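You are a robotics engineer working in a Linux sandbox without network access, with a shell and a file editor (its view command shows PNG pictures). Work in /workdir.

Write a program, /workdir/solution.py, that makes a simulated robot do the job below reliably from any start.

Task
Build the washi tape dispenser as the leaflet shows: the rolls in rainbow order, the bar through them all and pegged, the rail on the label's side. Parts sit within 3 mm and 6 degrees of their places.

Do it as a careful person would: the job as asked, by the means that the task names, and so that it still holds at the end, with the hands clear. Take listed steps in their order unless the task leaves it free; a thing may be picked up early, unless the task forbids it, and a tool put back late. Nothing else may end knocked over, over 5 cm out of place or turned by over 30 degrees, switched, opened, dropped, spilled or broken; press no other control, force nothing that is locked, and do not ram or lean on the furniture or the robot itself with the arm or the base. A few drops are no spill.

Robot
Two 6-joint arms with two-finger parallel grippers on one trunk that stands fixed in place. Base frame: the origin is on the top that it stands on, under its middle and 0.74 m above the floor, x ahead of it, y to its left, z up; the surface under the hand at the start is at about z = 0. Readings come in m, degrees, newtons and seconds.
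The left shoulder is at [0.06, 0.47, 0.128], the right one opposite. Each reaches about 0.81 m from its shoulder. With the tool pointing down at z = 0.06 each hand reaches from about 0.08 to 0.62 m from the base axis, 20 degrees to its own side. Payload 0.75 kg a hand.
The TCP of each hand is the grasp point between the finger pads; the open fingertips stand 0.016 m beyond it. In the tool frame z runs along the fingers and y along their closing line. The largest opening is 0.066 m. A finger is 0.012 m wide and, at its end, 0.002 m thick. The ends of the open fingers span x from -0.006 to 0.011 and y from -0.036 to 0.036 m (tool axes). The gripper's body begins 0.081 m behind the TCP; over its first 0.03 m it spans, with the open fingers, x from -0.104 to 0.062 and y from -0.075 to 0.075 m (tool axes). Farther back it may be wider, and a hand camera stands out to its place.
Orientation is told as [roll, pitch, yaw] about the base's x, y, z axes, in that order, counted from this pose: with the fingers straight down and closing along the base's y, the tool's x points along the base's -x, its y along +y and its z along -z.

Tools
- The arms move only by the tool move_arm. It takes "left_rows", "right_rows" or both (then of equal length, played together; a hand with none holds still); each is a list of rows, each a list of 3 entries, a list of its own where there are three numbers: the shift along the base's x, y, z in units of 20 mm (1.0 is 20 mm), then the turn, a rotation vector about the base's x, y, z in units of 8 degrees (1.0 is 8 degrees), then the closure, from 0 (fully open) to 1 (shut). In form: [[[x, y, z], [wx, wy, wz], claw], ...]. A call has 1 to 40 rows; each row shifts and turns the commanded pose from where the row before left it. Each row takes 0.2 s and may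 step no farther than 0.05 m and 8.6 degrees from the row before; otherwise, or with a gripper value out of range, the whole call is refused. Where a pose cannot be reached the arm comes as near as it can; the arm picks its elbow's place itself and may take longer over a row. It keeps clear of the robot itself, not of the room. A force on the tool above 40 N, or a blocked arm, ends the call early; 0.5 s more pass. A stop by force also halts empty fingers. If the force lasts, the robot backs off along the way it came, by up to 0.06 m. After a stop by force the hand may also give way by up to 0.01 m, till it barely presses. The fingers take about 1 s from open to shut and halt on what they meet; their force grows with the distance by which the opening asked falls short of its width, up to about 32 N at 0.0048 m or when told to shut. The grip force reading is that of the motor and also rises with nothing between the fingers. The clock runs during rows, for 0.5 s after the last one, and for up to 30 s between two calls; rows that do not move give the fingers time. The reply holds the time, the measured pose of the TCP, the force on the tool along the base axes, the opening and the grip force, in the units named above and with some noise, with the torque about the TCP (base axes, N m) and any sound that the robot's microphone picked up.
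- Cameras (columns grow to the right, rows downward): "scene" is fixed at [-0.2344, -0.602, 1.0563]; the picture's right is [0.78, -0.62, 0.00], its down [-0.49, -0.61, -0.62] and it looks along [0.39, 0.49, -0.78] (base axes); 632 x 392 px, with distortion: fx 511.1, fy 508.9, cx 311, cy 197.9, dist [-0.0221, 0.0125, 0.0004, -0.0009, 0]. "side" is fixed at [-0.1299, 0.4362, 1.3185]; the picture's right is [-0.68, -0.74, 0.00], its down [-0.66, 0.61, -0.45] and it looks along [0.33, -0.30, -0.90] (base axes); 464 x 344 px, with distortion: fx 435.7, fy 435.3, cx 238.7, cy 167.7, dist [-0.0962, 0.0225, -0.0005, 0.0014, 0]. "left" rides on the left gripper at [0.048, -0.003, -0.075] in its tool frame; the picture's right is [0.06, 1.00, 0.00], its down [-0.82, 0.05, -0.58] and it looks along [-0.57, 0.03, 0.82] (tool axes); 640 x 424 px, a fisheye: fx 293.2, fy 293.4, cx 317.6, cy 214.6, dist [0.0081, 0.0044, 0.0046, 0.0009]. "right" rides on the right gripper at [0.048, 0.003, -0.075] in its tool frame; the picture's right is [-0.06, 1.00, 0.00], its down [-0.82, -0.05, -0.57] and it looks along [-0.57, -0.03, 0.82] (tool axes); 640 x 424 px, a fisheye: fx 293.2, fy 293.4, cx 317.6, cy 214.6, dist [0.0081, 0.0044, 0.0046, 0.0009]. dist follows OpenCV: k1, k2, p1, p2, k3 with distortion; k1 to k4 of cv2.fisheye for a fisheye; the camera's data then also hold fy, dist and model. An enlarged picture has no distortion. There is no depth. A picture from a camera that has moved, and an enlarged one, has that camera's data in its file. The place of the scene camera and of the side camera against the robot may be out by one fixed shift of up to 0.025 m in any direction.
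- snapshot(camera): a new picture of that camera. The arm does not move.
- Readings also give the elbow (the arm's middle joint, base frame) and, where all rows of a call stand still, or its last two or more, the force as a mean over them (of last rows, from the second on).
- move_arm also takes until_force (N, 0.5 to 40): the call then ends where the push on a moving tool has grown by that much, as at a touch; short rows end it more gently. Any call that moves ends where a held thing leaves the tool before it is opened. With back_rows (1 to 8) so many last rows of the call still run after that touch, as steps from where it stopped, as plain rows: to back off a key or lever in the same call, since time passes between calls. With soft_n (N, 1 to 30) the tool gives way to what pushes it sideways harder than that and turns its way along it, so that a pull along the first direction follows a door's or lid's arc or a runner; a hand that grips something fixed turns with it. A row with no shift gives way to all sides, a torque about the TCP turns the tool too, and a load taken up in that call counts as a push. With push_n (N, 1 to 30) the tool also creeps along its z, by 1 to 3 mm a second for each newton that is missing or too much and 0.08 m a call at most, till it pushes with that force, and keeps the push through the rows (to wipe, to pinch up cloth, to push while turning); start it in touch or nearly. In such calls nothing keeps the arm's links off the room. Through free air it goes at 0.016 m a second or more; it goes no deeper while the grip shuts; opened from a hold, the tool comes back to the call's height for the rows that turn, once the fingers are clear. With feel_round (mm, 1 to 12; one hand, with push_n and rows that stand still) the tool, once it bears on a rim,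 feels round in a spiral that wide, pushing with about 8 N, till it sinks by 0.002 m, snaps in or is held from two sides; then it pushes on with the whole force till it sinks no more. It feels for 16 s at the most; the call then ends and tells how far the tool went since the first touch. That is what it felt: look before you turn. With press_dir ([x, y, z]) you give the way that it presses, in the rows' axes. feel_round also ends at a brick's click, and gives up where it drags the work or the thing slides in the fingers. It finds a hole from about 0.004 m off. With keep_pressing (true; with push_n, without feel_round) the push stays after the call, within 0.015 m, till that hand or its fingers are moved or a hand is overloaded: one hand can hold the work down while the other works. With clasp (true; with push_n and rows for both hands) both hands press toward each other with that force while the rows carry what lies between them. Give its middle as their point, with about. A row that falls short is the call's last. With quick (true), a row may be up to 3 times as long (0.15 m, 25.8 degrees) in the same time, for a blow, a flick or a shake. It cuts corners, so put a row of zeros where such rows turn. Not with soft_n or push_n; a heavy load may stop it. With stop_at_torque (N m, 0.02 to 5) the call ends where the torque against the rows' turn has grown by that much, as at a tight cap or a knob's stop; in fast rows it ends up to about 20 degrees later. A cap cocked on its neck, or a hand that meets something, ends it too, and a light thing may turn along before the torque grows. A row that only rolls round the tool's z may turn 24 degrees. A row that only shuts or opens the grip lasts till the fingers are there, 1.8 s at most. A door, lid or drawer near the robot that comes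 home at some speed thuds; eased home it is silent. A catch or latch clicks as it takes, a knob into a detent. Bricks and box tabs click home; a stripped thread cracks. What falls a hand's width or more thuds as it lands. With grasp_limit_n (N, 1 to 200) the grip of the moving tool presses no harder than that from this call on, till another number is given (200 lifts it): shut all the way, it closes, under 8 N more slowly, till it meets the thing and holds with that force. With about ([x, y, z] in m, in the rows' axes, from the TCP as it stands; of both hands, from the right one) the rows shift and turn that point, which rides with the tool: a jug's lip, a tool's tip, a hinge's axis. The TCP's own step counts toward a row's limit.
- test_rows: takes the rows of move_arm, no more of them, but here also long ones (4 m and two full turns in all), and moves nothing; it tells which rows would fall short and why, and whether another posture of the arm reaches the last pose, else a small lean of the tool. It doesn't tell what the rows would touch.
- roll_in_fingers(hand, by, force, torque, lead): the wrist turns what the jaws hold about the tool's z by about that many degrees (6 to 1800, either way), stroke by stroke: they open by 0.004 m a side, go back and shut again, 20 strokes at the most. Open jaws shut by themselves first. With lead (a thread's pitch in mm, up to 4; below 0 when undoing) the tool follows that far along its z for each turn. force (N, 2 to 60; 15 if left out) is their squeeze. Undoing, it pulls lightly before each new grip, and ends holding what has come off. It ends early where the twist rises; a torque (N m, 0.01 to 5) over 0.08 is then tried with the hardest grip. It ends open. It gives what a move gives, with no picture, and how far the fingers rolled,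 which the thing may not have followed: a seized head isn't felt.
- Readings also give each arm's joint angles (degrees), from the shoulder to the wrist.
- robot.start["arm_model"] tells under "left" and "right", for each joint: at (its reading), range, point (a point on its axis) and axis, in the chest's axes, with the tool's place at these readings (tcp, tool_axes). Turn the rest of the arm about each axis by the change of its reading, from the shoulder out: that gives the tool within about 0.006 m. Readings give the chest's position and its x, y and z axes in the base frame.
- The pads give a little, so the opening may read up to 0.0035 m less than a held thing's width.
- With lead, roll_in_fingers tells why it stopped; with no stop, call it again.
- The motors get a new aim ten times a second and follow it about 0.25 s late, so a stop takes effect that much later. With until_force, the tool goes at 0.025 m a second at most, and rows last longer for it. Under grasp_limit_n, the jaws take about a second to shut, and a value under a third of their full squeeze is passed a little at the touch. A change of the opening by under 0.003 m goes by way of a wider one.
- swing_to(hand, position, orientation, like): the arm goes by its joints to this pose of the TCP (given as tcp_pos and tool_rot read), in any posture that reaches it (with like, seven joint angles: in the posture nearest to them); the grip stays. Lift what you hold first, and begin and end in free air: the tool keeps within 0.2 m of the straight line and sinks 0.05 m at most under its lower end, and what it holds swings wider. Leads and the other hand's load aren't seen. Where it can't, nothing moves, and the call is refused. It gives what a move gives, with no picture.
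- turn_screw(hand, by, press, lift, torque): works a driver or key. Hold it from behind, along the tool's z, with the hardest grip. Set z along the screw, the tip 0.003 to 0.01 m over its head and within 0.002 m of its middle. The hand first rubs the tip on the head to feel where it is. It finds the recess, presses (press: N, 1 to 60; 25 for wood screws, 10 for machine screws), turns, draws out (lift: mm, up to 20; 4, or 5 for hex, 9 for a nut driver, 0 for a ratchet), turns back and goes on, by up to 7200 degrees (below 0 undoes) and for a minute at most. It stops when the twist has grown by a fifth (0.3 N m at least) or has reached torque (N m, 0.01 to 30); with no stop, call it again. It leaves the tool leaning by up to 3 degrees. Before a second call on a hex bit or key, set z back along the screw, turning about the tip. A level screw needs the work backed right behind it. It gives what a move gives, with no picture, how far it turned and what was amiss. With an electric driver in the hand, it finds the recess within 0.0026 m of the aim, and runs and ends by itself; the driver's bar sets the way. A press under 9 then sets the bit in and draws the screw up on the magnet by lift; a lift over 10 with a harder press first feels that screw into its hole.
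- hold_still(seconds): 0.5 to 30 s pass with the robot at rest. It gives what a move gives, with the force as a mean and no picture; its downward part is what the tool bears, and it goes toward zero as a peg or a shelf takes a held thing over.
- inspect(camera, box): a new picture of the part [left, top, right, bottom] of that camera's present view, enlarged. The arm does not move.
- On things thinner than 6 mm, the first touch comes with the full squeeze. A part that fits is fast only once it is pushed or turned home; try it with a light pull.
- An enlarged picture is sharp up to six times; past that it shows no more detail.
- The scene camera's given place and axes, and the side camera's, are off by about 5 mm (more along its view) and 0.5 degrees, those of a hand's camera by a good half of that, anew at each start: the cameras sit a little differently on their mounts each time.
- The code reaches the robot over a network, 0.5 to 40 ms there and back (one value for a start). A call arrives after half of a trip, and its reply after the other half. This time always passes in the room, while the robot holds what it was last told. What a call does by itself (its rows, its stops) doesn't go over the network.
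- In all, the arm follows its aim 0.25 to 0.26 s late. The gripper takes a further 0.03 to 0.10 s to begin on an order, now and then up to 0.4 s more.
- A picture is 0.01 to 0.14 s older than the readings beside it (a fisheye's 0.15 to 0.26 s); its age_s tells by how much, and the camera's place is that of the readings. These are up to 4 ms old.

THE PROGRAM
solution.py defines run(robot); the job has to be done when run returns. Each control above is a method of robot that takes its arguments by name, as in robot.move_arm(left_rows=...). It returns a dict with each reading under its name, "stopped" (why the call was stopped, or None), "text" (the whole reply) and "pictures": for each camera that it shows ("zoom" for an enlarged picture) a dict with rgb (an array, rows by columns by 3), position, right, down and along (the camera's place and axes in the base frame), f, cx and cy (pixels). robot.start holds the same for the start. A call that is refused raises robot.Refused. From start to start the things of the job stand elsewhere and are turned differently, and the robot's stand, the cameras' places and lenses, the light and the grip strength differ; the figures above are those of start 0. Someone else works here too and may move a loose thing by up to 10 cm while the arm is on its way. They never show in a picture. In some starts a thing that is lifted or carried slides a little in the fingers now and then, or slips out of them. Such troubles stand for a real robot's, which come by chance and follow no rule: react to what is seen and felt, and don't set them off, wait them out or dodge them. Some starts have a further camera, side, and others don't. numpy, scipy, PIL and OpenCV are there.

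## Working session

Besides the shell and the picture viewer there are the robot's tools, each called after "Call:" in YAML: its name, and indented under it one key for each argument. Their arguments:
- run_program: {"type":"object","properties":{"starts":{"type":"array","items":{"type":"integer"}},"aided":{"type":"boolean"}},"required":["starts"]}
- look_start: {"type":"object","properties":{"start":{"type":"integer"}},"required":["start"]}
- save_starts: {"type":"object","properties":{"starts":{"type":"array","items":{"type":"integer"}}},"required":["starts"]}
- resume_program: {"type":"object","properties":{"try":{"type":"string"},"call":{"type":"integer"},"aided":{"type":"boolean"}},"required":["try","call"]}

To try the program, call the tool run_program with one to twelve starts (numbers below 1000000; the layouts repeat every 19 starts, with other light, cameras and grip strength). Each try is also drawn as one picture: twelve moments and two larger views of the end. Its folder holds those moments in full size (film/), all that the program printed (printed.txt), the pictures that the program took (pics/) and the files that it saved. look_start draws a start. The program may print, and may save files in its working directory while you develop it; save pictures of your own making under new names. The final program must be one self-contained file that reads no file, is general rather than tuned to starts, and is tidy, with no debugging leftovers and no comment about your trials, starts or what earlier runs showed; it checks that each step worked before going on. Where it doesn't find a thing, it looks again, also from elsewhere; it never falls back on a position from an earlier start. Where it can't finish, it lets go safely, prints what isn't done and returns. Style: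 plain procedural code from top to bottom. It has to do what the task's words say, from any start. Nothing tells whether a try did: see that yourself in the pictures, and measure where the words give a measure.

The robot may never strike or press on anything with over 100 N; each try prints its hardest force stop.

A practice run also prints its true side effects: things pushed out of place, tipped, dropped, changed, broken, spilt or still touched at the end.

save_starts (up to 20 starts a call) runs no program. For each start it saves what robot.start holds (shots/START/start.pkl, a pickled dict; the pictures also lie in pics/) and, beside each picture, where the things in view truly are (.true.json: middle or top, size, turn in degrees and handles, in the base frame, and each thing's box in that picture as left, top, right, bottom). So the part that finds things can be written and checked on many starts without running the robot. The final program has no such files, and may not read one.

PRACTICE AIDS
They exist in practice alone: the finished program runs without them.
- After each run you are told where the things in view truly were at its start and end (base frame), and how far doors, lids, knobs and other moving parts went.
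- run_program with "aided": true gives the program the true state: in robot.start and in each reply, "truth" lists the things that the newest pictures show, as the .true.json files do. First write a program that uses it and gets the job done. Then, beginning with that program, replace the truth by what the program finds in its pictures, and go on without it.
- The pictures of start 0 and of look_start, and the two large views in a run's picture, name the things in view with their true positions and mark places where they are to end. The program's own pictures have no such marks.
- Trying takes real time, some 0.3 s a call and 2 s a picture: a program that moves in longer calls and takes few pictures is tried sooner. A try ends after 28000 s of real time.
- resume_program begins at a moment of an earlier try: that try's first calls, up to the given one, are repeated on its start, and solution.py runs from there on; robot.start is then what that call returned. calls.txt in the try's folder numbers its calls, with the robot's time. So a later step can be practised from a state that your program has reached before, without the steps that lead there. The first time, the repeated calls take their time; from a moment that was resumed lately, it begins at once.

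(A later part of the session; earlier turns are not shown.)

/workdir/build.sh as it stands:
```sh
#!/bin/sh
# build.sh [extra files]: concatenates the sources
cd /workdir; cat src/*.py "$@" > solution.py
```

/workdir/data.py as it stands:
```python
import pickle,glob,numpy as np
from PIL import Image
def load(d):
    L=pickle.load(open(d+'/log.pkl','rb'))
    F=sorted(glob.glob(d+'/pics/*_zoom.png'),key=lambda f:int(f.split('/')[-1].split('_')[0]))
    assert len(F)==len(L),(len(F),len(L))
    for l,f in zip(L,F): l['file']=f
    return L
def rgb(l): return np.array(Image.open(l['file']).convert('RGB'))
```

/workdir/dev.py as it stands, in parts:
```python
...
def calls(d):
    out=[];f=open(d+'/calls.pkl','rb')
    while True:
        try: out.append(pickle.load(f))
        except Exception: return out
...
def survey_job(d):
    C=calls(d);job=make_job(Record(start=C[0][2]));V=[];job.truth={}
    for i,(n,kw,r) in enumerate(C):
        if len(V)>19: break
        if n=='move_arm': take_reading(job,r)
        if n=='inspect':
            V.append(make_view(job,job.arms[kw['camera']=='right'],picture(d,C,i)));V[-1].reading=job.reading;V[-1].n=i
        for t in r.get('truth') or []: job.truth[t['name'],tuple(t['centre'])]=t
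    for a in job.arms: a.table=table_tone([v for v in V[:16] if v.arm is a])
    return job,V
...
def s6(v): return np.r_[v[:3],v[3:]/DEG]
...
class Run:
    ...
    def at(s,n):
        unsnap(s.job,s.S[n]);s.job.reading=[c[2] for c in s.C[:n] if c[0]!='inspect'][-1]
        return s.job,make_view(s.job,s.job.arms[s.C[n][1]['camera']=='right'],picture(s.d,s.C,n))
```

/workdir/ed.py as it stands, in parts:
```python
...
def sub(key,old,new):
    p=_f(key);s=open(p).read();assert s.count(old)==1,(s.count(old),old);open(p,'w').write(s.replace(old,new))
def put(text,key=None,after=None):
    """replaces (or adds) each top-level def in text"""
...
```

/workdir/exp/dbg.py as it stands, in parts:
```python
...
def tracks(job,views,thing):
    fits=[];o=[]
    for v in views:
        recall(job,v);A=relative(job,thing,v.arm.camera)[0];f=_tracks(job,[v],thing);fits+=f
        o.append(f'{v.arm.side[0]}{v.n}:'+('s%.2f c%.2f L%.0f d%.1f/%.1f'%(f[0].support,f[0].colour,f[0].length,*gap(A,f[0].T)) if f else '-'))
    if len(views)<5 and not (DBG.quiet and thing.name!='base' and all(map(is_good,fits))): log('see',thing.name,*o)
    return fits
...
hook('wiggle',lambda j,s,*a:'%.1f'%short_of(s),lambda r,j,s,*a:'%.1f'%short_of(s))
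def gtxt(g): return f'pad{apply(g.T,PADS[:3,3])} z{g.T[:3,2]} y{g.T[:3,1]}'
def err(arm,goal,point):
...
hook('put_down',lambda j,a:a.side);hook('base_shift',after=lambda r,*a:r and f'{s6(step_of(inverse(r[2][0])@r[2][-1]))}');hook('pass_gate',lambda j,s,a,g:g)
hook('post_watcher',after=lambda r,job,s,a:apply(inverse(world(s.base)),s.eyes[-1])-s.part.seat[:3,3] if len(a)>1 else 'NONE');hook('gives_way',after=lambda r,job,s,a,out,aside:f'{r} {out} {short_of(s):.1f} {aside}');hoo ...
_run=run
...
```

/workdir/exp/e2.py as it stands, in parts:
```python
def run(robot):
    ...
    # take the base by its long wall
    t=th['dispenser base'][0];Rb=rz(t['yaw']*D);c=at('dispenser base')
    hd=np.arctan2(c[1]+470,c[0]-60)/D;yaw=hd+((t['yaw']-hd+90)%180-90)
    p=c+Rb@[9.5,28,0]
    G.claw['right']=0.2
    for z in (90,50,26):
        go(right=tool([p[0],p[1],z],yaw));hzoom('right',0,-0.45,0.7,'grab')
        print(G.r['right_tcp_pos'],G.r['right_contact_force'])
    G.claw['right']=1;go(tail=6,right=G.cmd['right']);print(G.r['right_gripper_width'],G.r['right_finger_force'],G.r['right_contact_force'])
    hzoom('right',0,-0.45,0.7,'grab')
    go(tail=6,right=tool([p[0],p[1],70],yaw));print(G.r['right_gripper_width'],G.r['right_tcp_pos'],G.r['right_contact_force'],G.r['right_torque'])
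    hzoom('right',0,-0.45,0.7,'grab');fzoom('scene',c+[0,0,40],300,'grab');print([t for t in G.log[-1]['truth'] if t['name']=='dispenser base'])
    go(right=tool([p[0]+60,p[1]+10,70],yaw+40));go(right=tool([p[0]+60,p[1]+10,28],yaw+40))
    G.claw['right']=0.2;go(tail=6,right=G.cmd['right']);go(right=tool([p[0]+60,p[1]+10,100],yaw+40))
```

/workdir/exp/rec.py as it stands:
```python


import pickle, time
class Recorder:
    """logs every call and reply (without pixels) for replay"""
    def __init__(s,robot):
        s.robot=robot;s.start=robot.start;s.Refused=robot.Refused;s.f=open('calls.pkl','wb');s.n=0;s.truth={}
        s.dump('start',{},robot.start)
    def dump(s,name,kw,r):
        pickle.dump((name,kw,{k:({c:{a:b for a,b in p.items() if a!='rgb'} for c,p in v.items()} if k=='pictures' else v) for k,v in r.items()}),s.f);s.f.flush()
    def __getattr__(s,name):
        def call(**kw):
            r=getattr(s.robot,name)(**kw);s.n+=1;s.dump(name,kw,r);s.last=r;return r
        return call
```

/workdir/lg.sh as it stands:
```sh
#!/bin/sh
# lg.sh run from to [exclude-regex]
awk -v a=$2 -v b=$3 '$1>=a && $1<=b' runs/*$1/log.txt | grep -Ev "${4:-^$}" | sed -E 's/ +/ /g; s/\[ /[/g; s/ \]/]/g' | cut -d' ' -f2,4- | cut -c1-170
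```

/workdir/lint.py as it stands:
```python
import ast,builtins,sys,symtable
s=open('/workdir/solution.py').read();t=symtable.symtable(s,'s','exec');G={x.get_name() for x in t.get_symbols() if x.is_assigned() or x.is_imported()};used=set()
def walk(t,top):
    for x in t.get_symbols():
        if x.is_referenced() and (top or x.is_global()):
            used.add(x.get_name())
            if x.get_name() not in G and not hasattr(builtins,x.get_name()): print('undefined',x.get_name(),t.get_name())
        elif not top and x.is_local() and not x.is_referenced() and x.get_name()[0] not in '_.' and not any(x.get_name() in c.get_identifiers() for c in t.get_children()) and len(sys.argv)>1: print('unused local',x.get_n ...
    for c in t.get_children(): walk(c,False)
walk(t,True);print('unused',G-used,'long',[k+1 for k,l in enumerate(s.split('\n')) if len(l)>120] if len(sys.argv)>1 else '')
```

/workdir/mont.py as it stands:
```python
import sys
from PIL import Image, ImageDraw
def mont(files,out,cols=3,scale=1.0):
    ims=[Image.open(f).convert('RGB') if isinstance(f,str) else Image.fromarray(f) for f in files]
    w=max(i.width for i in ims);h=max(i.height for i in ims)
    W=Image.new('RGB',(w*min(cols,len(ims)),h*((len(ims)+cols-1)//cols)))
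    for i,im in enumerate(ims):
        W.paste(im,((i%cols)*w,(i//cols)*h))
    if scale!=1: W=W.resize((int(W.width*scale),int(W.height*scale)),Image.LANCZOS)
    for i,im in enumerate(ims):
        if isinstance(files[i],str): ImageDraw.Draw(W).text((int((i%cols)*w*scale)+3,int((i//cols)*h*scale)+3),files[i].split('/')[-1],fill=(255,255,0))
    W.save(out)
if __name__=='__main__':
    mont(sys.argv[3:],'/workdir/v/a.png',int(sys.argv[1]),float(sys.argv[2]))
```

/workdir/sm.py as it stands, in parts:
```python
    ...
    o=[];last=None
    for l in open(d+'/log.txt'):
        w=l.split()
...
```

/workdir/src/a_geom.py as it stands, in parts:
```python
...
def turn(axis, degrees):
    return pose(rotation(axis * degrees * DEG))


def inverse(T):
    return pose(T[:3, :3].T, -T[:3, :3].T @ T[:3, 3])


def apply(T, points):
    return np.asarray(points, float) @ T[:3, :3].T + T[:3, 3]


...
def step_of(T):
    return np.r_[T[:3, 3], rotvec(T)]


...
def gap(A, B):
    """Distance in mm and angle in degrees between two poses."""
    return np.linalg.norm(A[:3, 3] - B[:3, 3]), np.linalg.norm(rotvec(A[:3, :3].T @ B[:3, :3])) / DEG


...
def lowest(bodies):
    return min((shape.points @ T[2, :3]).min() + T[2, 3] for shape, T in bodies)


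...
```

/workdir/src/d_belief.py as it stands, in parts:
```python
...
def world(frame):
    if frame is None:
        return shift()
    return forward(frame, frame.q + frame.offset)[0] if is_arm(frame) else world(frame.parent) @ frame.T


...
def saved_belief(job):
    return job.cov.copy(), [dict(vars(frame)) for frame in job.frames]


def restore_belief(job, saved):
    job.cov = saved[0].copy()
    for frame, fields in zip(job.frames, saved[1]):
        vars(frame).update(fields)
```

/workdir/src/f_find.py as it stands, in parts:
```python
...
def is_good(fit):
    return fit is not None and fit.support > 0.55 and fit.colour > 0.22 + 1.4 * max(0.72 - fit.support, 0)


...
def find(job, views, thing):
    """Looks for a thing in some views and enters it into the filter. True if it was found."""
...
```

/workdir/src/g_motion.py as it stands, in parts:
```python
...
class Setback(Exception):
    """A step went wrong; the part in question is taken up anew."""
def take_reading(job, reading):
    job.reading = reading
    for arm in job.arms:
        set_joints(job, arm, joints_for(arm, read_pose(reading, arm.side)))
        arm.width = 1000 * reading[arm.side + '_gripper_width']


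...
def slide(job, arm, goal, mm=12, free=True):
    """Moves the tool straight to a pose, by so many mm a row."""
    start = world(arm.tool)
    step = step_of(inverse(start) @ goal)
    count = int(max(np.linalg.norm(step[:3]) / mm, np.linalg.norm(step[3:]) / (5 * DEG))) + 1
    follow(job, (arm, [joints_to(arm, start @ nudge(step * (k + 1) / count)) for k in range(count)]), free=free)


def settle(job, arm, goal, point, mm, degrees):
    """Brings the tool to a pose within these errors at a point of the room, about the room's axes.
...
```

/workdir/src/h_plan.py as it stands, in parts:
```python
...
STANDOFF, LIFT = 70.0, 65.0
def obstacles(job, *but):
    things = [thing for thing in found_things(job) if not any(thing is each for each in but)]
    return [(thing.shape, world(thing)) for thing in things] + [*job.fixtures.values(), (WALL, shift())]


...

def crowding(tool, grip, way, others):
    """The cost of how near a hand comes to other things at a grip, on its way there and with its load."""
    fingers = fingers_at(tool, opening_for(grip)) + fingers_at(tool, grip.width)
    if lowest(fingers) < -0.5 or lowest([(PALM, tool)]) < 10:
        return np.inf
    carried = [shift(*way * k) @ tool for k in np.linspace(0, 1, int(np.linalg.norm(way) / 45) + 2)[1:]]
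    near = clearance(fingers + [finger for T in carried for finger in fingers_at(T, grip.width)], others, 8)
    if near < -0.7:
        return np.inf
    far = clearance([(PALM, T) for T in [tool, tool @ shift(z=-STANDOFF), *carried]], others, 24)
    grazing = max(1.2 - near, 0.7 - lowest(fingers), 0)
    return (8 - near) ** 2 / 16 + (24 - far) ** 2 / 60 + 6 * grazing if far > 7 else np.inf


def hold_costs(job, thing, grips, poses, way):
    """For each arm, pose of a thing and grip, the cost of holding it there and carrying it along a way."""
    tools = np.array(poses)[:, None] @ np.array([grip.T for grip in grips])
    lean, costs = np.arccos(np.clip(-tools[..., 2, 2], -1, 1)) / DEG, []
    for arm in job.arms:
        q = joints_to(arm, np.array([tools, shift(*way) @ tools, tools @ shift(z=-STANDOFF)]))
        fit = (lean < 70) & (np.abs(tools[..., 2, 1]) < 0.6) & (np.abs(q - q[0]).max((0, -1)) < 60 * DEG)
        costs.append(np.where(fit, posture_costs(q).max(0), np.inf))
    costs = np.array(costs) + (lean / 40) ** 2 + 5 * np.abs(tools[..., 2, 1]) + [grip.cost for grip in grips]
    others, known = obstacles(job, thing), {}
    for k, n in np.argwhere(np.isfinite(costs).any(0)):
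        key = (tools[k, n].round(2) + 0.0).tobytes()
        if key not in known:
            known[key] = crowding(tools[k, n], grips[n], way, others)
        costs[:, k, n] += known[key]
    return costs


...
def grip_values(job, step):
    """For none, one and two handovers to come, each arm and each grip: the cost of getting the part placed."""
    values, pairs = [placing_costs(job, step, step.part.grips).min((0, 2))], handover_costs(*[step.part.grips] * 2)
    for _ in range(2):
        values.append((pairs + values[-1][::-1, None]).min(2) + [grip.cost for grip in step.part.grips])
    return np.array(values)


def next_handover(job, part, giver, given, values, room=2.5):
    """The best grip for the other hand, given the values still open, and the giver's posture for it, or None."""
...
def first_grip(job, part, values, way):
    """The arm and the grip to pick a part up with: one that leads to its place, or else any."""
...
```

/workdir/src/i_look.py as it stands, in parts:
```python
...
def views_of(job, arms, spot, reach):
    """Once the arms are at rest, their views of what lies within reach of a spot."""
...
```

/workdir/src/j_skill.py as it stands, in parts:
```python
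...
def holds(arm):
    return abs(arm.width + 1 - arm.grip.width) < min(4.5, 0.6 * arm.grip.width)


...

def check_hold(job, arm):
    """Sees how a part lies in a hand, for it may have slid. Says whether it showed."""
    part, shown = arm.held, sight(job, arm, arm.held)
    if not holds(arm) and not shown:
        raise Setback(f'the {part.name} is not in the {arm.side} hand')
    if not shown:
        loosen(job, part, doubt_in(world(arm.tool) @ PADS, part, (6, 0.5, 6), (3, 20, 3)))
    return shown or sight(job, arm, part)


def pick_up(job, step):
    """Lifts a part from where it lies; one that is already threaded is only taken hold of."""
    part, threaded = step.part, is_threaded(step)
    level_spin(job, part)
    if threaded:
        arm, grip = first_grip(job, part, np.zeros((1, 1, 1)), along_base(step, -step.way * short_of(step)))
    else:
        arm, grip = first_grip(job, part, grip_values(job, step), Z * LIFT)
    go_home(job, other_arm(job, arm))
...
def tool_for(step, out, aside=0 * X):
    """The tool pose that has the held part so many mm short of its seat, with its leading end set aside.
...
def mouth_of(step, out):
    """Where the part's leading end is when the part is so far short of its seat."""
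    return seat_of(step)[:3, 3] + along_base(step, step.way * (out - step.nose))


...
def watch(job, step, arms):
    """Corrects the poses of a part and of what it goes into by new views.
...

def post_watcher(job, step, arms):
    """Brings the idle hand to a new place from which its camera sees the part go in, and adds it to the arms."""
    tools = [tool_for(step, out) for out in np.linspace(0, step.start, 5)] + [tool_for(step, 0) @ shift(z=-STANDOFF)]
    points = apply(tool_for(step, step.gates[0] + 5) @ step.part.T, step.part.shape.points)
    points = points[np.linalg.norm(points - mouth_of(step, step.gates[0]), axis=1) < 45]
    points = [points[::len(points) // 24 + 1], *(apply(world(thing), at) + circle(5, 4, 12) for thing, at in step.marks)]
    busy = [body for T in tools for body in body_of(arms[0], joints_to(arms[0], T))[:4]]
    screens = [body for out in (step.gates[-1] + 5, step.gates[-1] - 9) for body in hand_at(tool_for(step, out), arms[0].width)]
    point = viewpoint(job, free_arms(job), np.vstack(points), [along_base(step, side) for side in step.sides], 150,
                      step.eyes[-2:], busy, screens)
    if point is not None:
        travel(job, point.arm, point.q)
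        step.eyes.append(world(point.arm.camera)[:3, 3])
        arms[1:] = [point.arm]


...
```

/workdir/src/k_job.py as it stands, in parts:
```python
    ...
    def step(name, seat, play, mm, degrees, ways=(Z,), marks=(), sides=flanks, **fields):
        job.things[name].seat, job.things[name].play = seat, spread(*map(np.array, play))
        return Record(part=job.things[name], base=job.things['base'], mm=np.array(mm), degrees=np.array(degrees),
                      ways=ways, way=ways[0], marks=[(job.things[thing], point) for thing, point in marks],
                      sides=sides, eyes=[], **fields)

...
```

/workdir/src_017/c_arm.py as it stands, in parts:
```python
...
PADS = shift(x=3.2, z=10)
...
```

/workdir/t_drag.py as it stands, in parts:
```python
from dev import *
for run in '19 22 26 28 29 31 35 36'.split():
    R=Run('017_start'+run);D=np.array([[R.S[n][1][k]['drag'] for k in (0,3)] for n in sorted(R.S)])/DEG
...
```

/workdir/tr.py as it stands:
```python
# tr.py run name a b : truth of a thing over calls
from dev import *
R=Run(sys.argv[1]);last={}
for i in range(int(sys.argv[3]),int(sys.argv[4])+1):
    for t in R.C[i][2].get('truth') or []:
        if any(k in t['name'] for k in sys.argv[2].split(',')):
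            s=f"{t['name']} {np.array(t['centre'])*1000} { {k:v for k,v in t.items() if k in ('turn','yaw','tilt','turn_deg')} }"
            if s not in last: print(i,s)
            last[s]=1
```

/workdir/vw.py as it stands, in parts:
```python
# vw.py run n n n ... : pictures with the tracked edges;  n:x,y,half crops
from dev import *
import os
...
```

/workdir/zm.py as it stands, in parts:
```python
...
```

View /workdir/v/a.png

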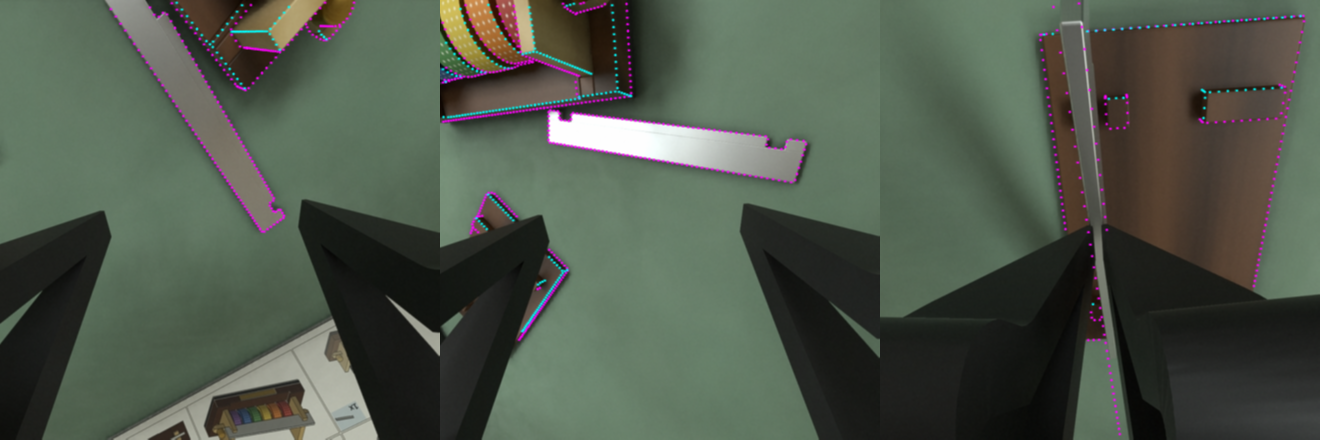

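```bash
cd /workdir && ./py tr.py 017_start36 'spindle' 455 480 | cut -c1-90; ./py tr.py 017_start36 'rail' 715 730 | cut -c1-90; ./lg.sh 017_start36 459 500 'slide|settle|see [^b]|see ba[sr][e ]r*e*s*t' | head -24; cat > t1.py <<'EOF'
from dev import *
for s in '19 22 26 28 29 31 35 36'.split():
    C=calls(f'runs/017_start{s}')
    print(s,[np.median([c[2][k+'_finger_force'] for c in C if c[0]=='move_arm' and c[2][k+'_finger_force']>10]) for k in('left','right')])
C=calls('runs/017_start36')
for i in (470,471,474,718,719,722): r=C[i][2];print(i,C[i][0],r['clock'],r['right_gripper_width'],r['right_finger_force'],r['text'][:150].replace('\n',' | '))
EOF
./py t1.py
```

```text
455 spindle bar [ 171. -266.   18.] {'yaw': -109.0, 'tilt': 0}
470 spindle bar [ 171. -267.   18.] {'yaw': -109.0, 'tilt': 0}
471 spindle bar [ 170. -263.   18.] {'yaw': -111.0, 'tilt': 0}
715 notched rail [ 220. -284.   16.] {'yaw': -109.0, 'tilt': 0}
718 notched rail [ 221. -284.   16.] {'yaw': -109.0, 'tilt': 0}
719 notched rail [ 219. -291.   53.] {'yaw': -110.0, 'tilt': 28}
720 notched rail [ 219. -291.   53.] {'yaw': -110.0, 'tilt': 29}
722 notched rail [ 302. -110.    2.] {'yaw': 12.0, 'tilt': 90}
459 see bar r459:s0.93 c0.93 L368 d1.1/0.7
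459 grip_values -> [inf 1. 5. inf inf 9.] 
459 first_grip -> 
460 take_hold right bar pad[-83. 0. 0.] z[0.3 0. -1.] y[0. -1. 0.] q[64.8 26.9 100.2 -5.2 70.4 -9.]
463 see bar r463:s0.93 c0.94 L158 d0.8/0.1
463 see base r463:s0.85 c0.63 L318 d0.7/0.4
466 see bar r466:s0.91 c0.93 L136 d0.8/0.3
470 take_hold -> width 11.5 
473 see bar r473:s0.61 c0.48 L90 d1.8/1.2
473 check_hold -> w0.0 off[-1.2 0.1 -0.3 -0.5 -0.2 1.1] 
473 fit_in right pad[81.8 -0.1 0.1] z[-0.3 -0. -1.] y[-0. 1. -0.] q[89.8 17.4 109.7 -21.9 50.4 -106.1]
474 SETBACK stopped in row 1 (right hand): the held thing left the tool
476 mount bar
476 search bar
482 see base r479:s0.85 c0.56 L187 d1.3/0.2 r482:s0.86 c0.77 L450 d2.1/0.3
482 find -> bar [178.6 -261. 18.1] z[0. 0. 1.] 
485 see bar r485:s0.93 c0.94 L359 d0.5/1.7
488 see bar r488:s0.93 c0.94 L298 d0.6/0.2
488 grip_values -> [inf 1. 5. inf inf 9.] 
488 first_grip -> 
488 take_hold right bar pad[-83. 0. 0.] z[0.3 0. -1.] y[0. -1. 0.] q[63.8 28.1 98.9 -3.1 71.3 -10.1]
491 see bar r491:s0.93 c0.94 L156 d0.7/0.3
491 see base r491:s0.84 c0.64 L322 d0.2/0.3
494 see bar r494:s0.91 c0.93 L133 d0.9/0.4
19 [np.float64(33.0), np.float64(32.9)]
22 [np.float64(23.0), np.float64(23.0)]
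26 [np.float64(33.0), np.float64(32.9)]
28 [np.float64(32.0), np.float64(32.0)]
29 [np.float64(33.0), np.float64(33.0)]
31 [np.float64(32.9), np.float64(33.0)]
35 [np.float64(31.9), np.float64(32.0)]
36 [np.float64(32.9), np.float64(33.0)]
470 move_arm 582.5 0.0115 32.9 clock: 582.5 | left_tcp_pos: [0.258, 0.471, 0.2331] | left_tool_rot: [-0.5, 0.6, 0.3] | left_contact_force: [3.9, -0.3, 1.0] | left_mean force: [4.03, -0.27, 
471 move_arm 584.4 0.0 24.4 clock: 584.4 | left_tcp_pos: [0.2579, 0.471, 0.233] | left_tool_rot: [-0.5, 0.7, 0.3] | left_contact_force: [3.5, -0.7, 1.0] | left_torque: [0.04, -0.14, 0.02
474 move_arm 586.4 0.0 24.3 clock: 586.4 | left_tcp_pos: [0.2578, 0.471, 0.233] | left_tool_rot: [-0.5, 0.7, 0.3] | left_contact_force: [0.8, -0.4, 0.2] | left_torque: [0.07, 0.12, 0.0] | 
718 move_arm 927.3 0.0025 32.6 clock: 927.3 | left_tcp_pos: [0.2578, 0.471, 0.2285] | left_tool_rot: [-0.8, 0.1, -0.3] | left_contact_force: [3.4, -0.3, 2.0] | left_mean force: [4.36, -0.39
719 move_arm 929.3 0.0022 32.5 clock: 929.3 | left_tcp_pos: [0.2576, 0.471, 0.2285] | left_tool_rot: [-0.8, 0.1, -0.2] | left_contact_force: [3.8, -1.0, 0.6] | left_torque: [-0.06, -0.12, 0
722 move_arm 934.2 0.0 25.4 clock: 934.2 | left_tcp_pos: [0.2573, 0.4717, 0.2284] | left_tool_rot: [-0.6, 0.0, -0.3] | left_contact_force: [0.1, 0.0, 0.0] | left_torque: [-0.03, 0.06, -0
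```

```bash
cd /workdir && cat > e3.py <<'EOF'
from ed import *
put('''
def check_hold(job, arm):
    """Sees how a part lies in a hand, for it may have slid or swung. Says whether it showed."""
    part, views = arm.held, views_of(job, [arm], apply(world(arm.tool), 40 * Z), 70)
    if not holds(arm):
        raise Setback(f'the {part.name} is not in the {arm.side} hand')
    before = best = saved_belief(job)
    most = 0
    for swing in (0, 14, -14, 28, -28, 42, -42, 56, -56, 70, -70):
        if most < 0.75:
            part.T = PADS @ turn(Y, swing) @ inverse(PADS) @ part.T
            for fit in filter(is_good, tracks(job, views, part)):
                if fit.support > (max(most + 0.1, 0.7) if swing else 0):
                    most, best = fit.support, saved_belief(job)
            restore_belief(job, before)
    restore_belief(job, best)
    return most > 0
''')
sub('h','def crowding(tool, grip, way, others):','def crowding(tool, grip, way, others, floor):')
sub('h','if lowest(fingers) < -0.5 or','if lowest(fingers) < floor - 0.5 or')
sub('h','0.7 - lowest(fingers), 0)','floor + 0.7 - lowest(fingers), 0)')
sub('h','others, known = obstacles(job, thing), {}','others, floor, known = obstacles(job, thing), min(lowest([(thing.shape, poses[0])]), 0), {}')
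sub('h','crowding(tools[k, n], grips[n], way, others)','crowding(tools[k, n], grips[n], way, others, floor)')
EOF
python3 e3.py; cat > t1.py <<'EOF'
import dev,re
from dev import *
def gtxt(g): return f'pad{apply(g.T,PADS[:3,3])} z{g.T[:3,2]} y{g.T[:3,1]}'
R=Run('017_start36');ns=[n for n in sorted(R.S) if n>722]
V=[R.at(n)[1] for n in ns];job,_=R.at(ns[1]);step=R.steps[-1];p=step.part
find(job,V[:2],p);tracks(job,V[2:4],p);take_reading(job,job.reading)
W=grip_values(job,step);a,g=first_grip(job,p,W,Z*LIFT);k=[x is g for x in p.grips].index(True);print('  ',a.side,gtxt(g),W[:,a.number,k])
h=next_handover(job,p,a,g,W[:2]);print(h and gtxt(h[0]))
for s in '36 28 31'.split():
  R=Run('017_start'+s)
  for l in open(R.d+'/log.txt'):
    if 'check_hold' in l:
        n=int(l.split()[0]);job,v=R.at(n);dev.views_of=lambda *a:[v];a=v.arm;T=a.held.T;t=time.time()
        try: r=check_hold(job,a)
        except Setback as e: print(n,e);continue
        d=gap(T,a.held.T)
        if not r or d[1]>6 or time.time()-t>1: print(s,n,a.held.name,r,s6(step_of(inverse(PADS)@a.held.T@inverse(T)@PADS)),'%.1f'%(time.time()-t))
EOF
./py t1.py
```

```text
   right pad[27.   4.7  0. ] z[-0. -1.  0.] y[0. 0. 1.] [  inf  8.21 13.26]
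pad[-0.26  0.    0.97] z[ 0.26  0.   -0.97] y[ 0. -1.  0.]
473 the bar is not in the right hand
36 721 rail True [ 2.78  0.7   0.29  4.44 26.82 -1.42] 0.2
28 502 bar False [ 0. -0.  0.  0.  0.  0.] 0.5
28 833 second peg True [ -2.5   -0.03   9.92   0.24 -53.02  -0.37] 0.1
28 838 second peg True [ -1.79   0.21   9.39  -0.22 -50.02   0.16] 0.1
31 829 second peg True [ -0.3   -0.07   0.38   0.1  -12.3    0.05] 0.0
```

```bash
cd /workdir && python3 - <<'EOF'
from ed import *
sub('j','''    for swing in (0, 14, -14, 28, -28, 42, -42, 56, -56, 70, -70):
''','''    for swing in sorted(range(-70, 71, 14), key=abs) if part.shape.radius > 35 else [0]:
''')
EOF
./lg.sh 017_start28 833 838 slide; ./lg.sh 017_start28 486 503 'slide|settle'; ./py vw.py 017_start28 p833 p838 p502 p833:320,300,100 p838:320,300,100 p763:320,300,100 c3 s440
```

```text
833 see second peg l833:-
833 check_hold -> w3.6 off[-0.3 -0. -1.1 0. -0.4 -0.] 
833 grip_values -> [inf 3. 9.1 inf inf 14.1] 
836 see second peg l836:-
838 see second peg l838:-
838 check_hold -> w3.6 off[-0.3 -0. -1.1 0. -0.4 -0.] 
838 take_hold right second peg pad[-0.9 0. 9.9] z[0.3 0. -1.] y[0. -1. 0.] q[46. 55. 54.4 64.8 73.2 103.1]
486 take_hold left bar pad[-83. 0. 0.] z[0.7 0. -0.7] y[0. 1. 0.] q[-67.9 64.7 43. -45.6 47.3 67.7]
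489 see bar l489:s0.83 c0.36 L161 d2.1/0.4
489 see bar rest l489:s0.79 c0.45 L319 d1.4/0.0
489 see rail l489:s0.93 c0.97 L126 d0.2/0.3
492 see bar l492:s0.82 c0.36 L132 d0.9/0.1
497 take_hold -> width 11.2 
500 see bar l500:-
502 see bar l502:-
502 check_hold -> w11.2 off[-1.8 -0. -0.4 0. -0.1 -0.] 
502 grip_values -> [inf 1.2 5.2 inf inf 9.2] 
```

View /workdir/v/a.png

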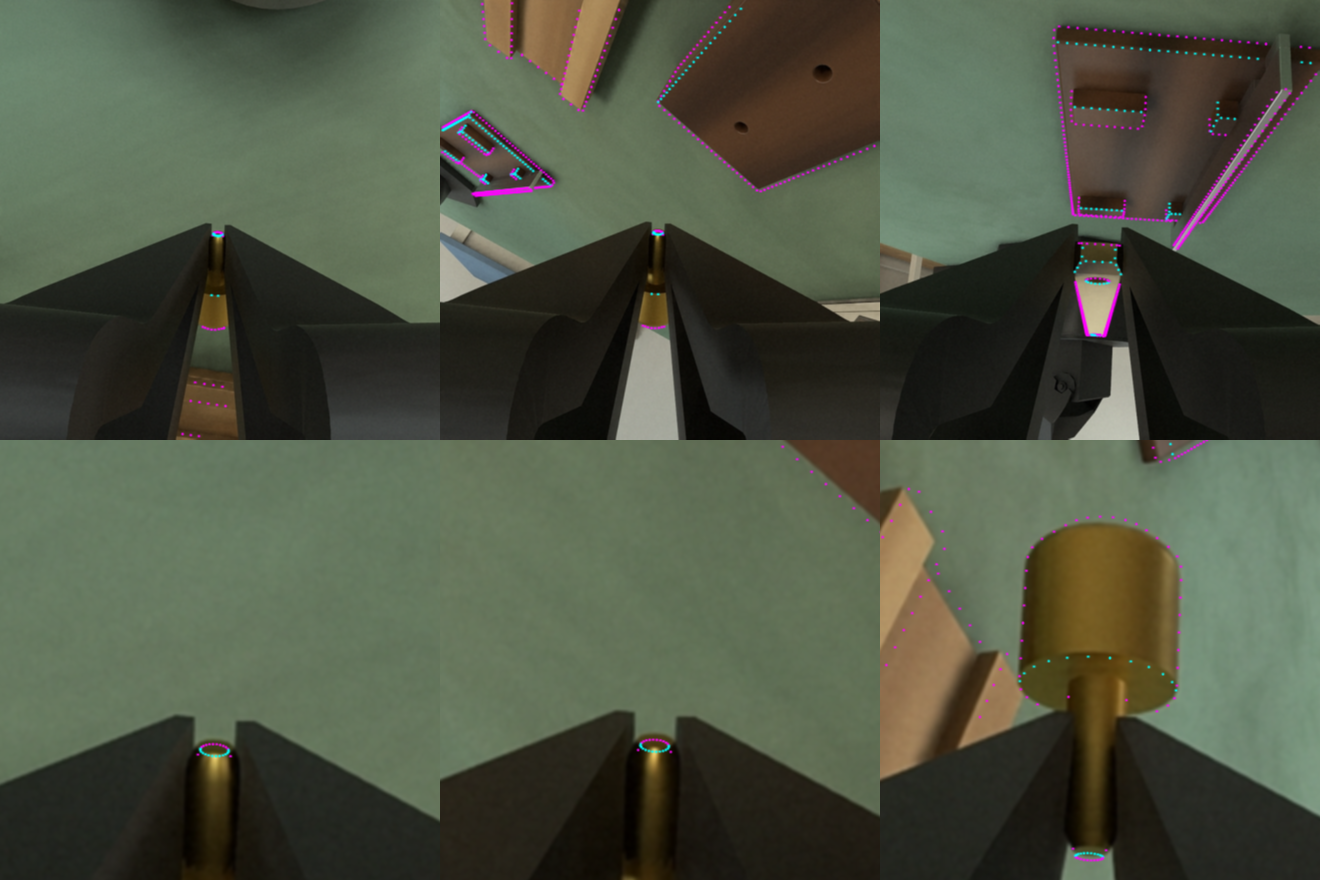

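```bash
cd /workdir && python3 - <<'EOF'
from ed import *
put('''
def check_hold(job, arm):
    """Sees how a part lies in a hand, for it may have slid or, if it is long, swung. Says whether it showed."""
    part, views = arm.held, views_of(job, [arm], apply(world(arm.tool), 40 * Z), 70)
    if not holds(arm):
        raise Setback(f'the {part.name} is not in the {arm.side} hand')
    before, fits = saved_belief(job), tracks(job, views, part)
    most, best = sum(fit.support * is_good(fit) for fit in fits), saved_belief(job)
    for swing in range(-70, 71, 14) if fits and most < 0.72 and part.shape.radius > 35 else []:
        restore_belief(job, before)
        part.T = PADS @ turn(Y, swing) @ inverse(PADS) @ part.T
        for fit in tracks(job, views, part):
            if is_good(fit) and fit.support > max(most, 0.78) and fit.length > part.shape.radius:
                most, best = fit.support, saved_belief(job)
    restore_belief(job, best)
    return most > 0
''')
EOF
./py t1.py && ./build.sh exp/rec.py exp/dbg.py && cp -r src src_018
```

```text
   right pad[27.   4.7  0. ] z[-0. -1.  0.] y[0. 0. 1.] [  inf  8.21 13.26]
pad[-0.26  0.    0.97] z[ 0.26  0.   -0.97] y[ 0. -1.  0.]
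36 362 blue roll True [-2.76 -0.05  0.84  0.11 -6.72  0.28] 0.1
473 the bar is not in the right hand
28 502 bar False [ 0. -0.  0.  0.  0.  0.] 0.0
28 833 second peg False [-0. -0.  0.  0.  0.  0.] 0.0
28 838 second peg False [-0. -0.  0.  0.  0.  0.] 0.0
31 829 second peg True [ -0.3   -0.07   0.38   0.1  -12.3    0.05] 0.0
```

```bash
cd /workdir && cat > t2.py <<'EOF'
import dev,re
from dev import *
R=Run('017_start36');job,v=R.at(721);part=v.arm.held;before=saved_belief(job)
for swing in range(-70,71,14):
    restore_belief(job,before);part.T = PADS @ turn(Y, swing) @ inverse(PADS) @ part.T
    for f in tracks(job,[v],part): print(swing,'%.2f %.2f %.0f %.0f'%(f.support,f.colour,f.length,f.evidence),s6(step_of(inverse(PADS)@part.T@v.arm.grip.T@PADS)))
EOF
./py t2.py
```

```text
-42 0.67 0.73 140 57 [  0.46   1.08  -0.83   4.78 -40.29  -4.85]
-28 0.63 0.65 139 39 [  0.07   0.85  -0.65   6.08 -26.55  -4.01]
-14 0.63 0.61 133 32 [ -0.12   0.87  -0.36   5.58 -12.78  -3.68]
0 0.61 0.40 134 1 [-0.19  0.81 -0.09  4.6   2.63 -3.01]
14 0.64 0.51 126 19 [-0.31  1.   -0.26  5.21 19.36 -2.05]
28 0.76 0.52 116 33 [ 2.65  0.7   0.32  4.45 27.16 -1.41]
```

```bash
cd /workdir && python3 - <<'EOF'
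from ed import *
sub('j','    return most > 0\n','    return most > 0.68\n')
put('''
def keep_in_sight(job, step, arms, choosy=True):
    """Watches the held part; if it doesn't show, or if being choosy it doesn't to the idle hand, looks from elsewhere."""
    seen = watch(job, step, arms)
    if not any(seen) or choosy and not seen[-1]:
        post_watcher(job, step, arms)
        firm, seen = check_hold(job, arms[0]), watch(job, step, arms)
        if not (firm and seen[0] or seen[-1]):
            step.part.known = False
            raise Setback(f'the {step.part.name} does not show in the hand')


def line_up(job, step, arms, out, aside):
    """Holds the part still and in line, so far short of its seat."""
    for first in (True, False):
        keep_in_sight(job, step, arms, first)
        mouth = mouth_of(step, max(out, step.gates[0]))
        if not settle(job, arms[0], tool_for(step, out, aside), mouth, step.mm, step.degrees):
            break
''',after='post_watcher')
sub('j','''    post_watcher(job, step, arms)
    watch(job, step, arms)
    slide(''','''    post_watcher(job, step, arms)
    keep_in_sight(job, step, arms, choosy=False)
    slide(''')
EOF
./build.sh && ./py lint.py; ./build.sh exp/rec.py exp/dbg.py && rm -rf src_018 && cp -r src src_018
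```

```text
unused {'run', 'FINGERTIP', 'wrap'} long 
```

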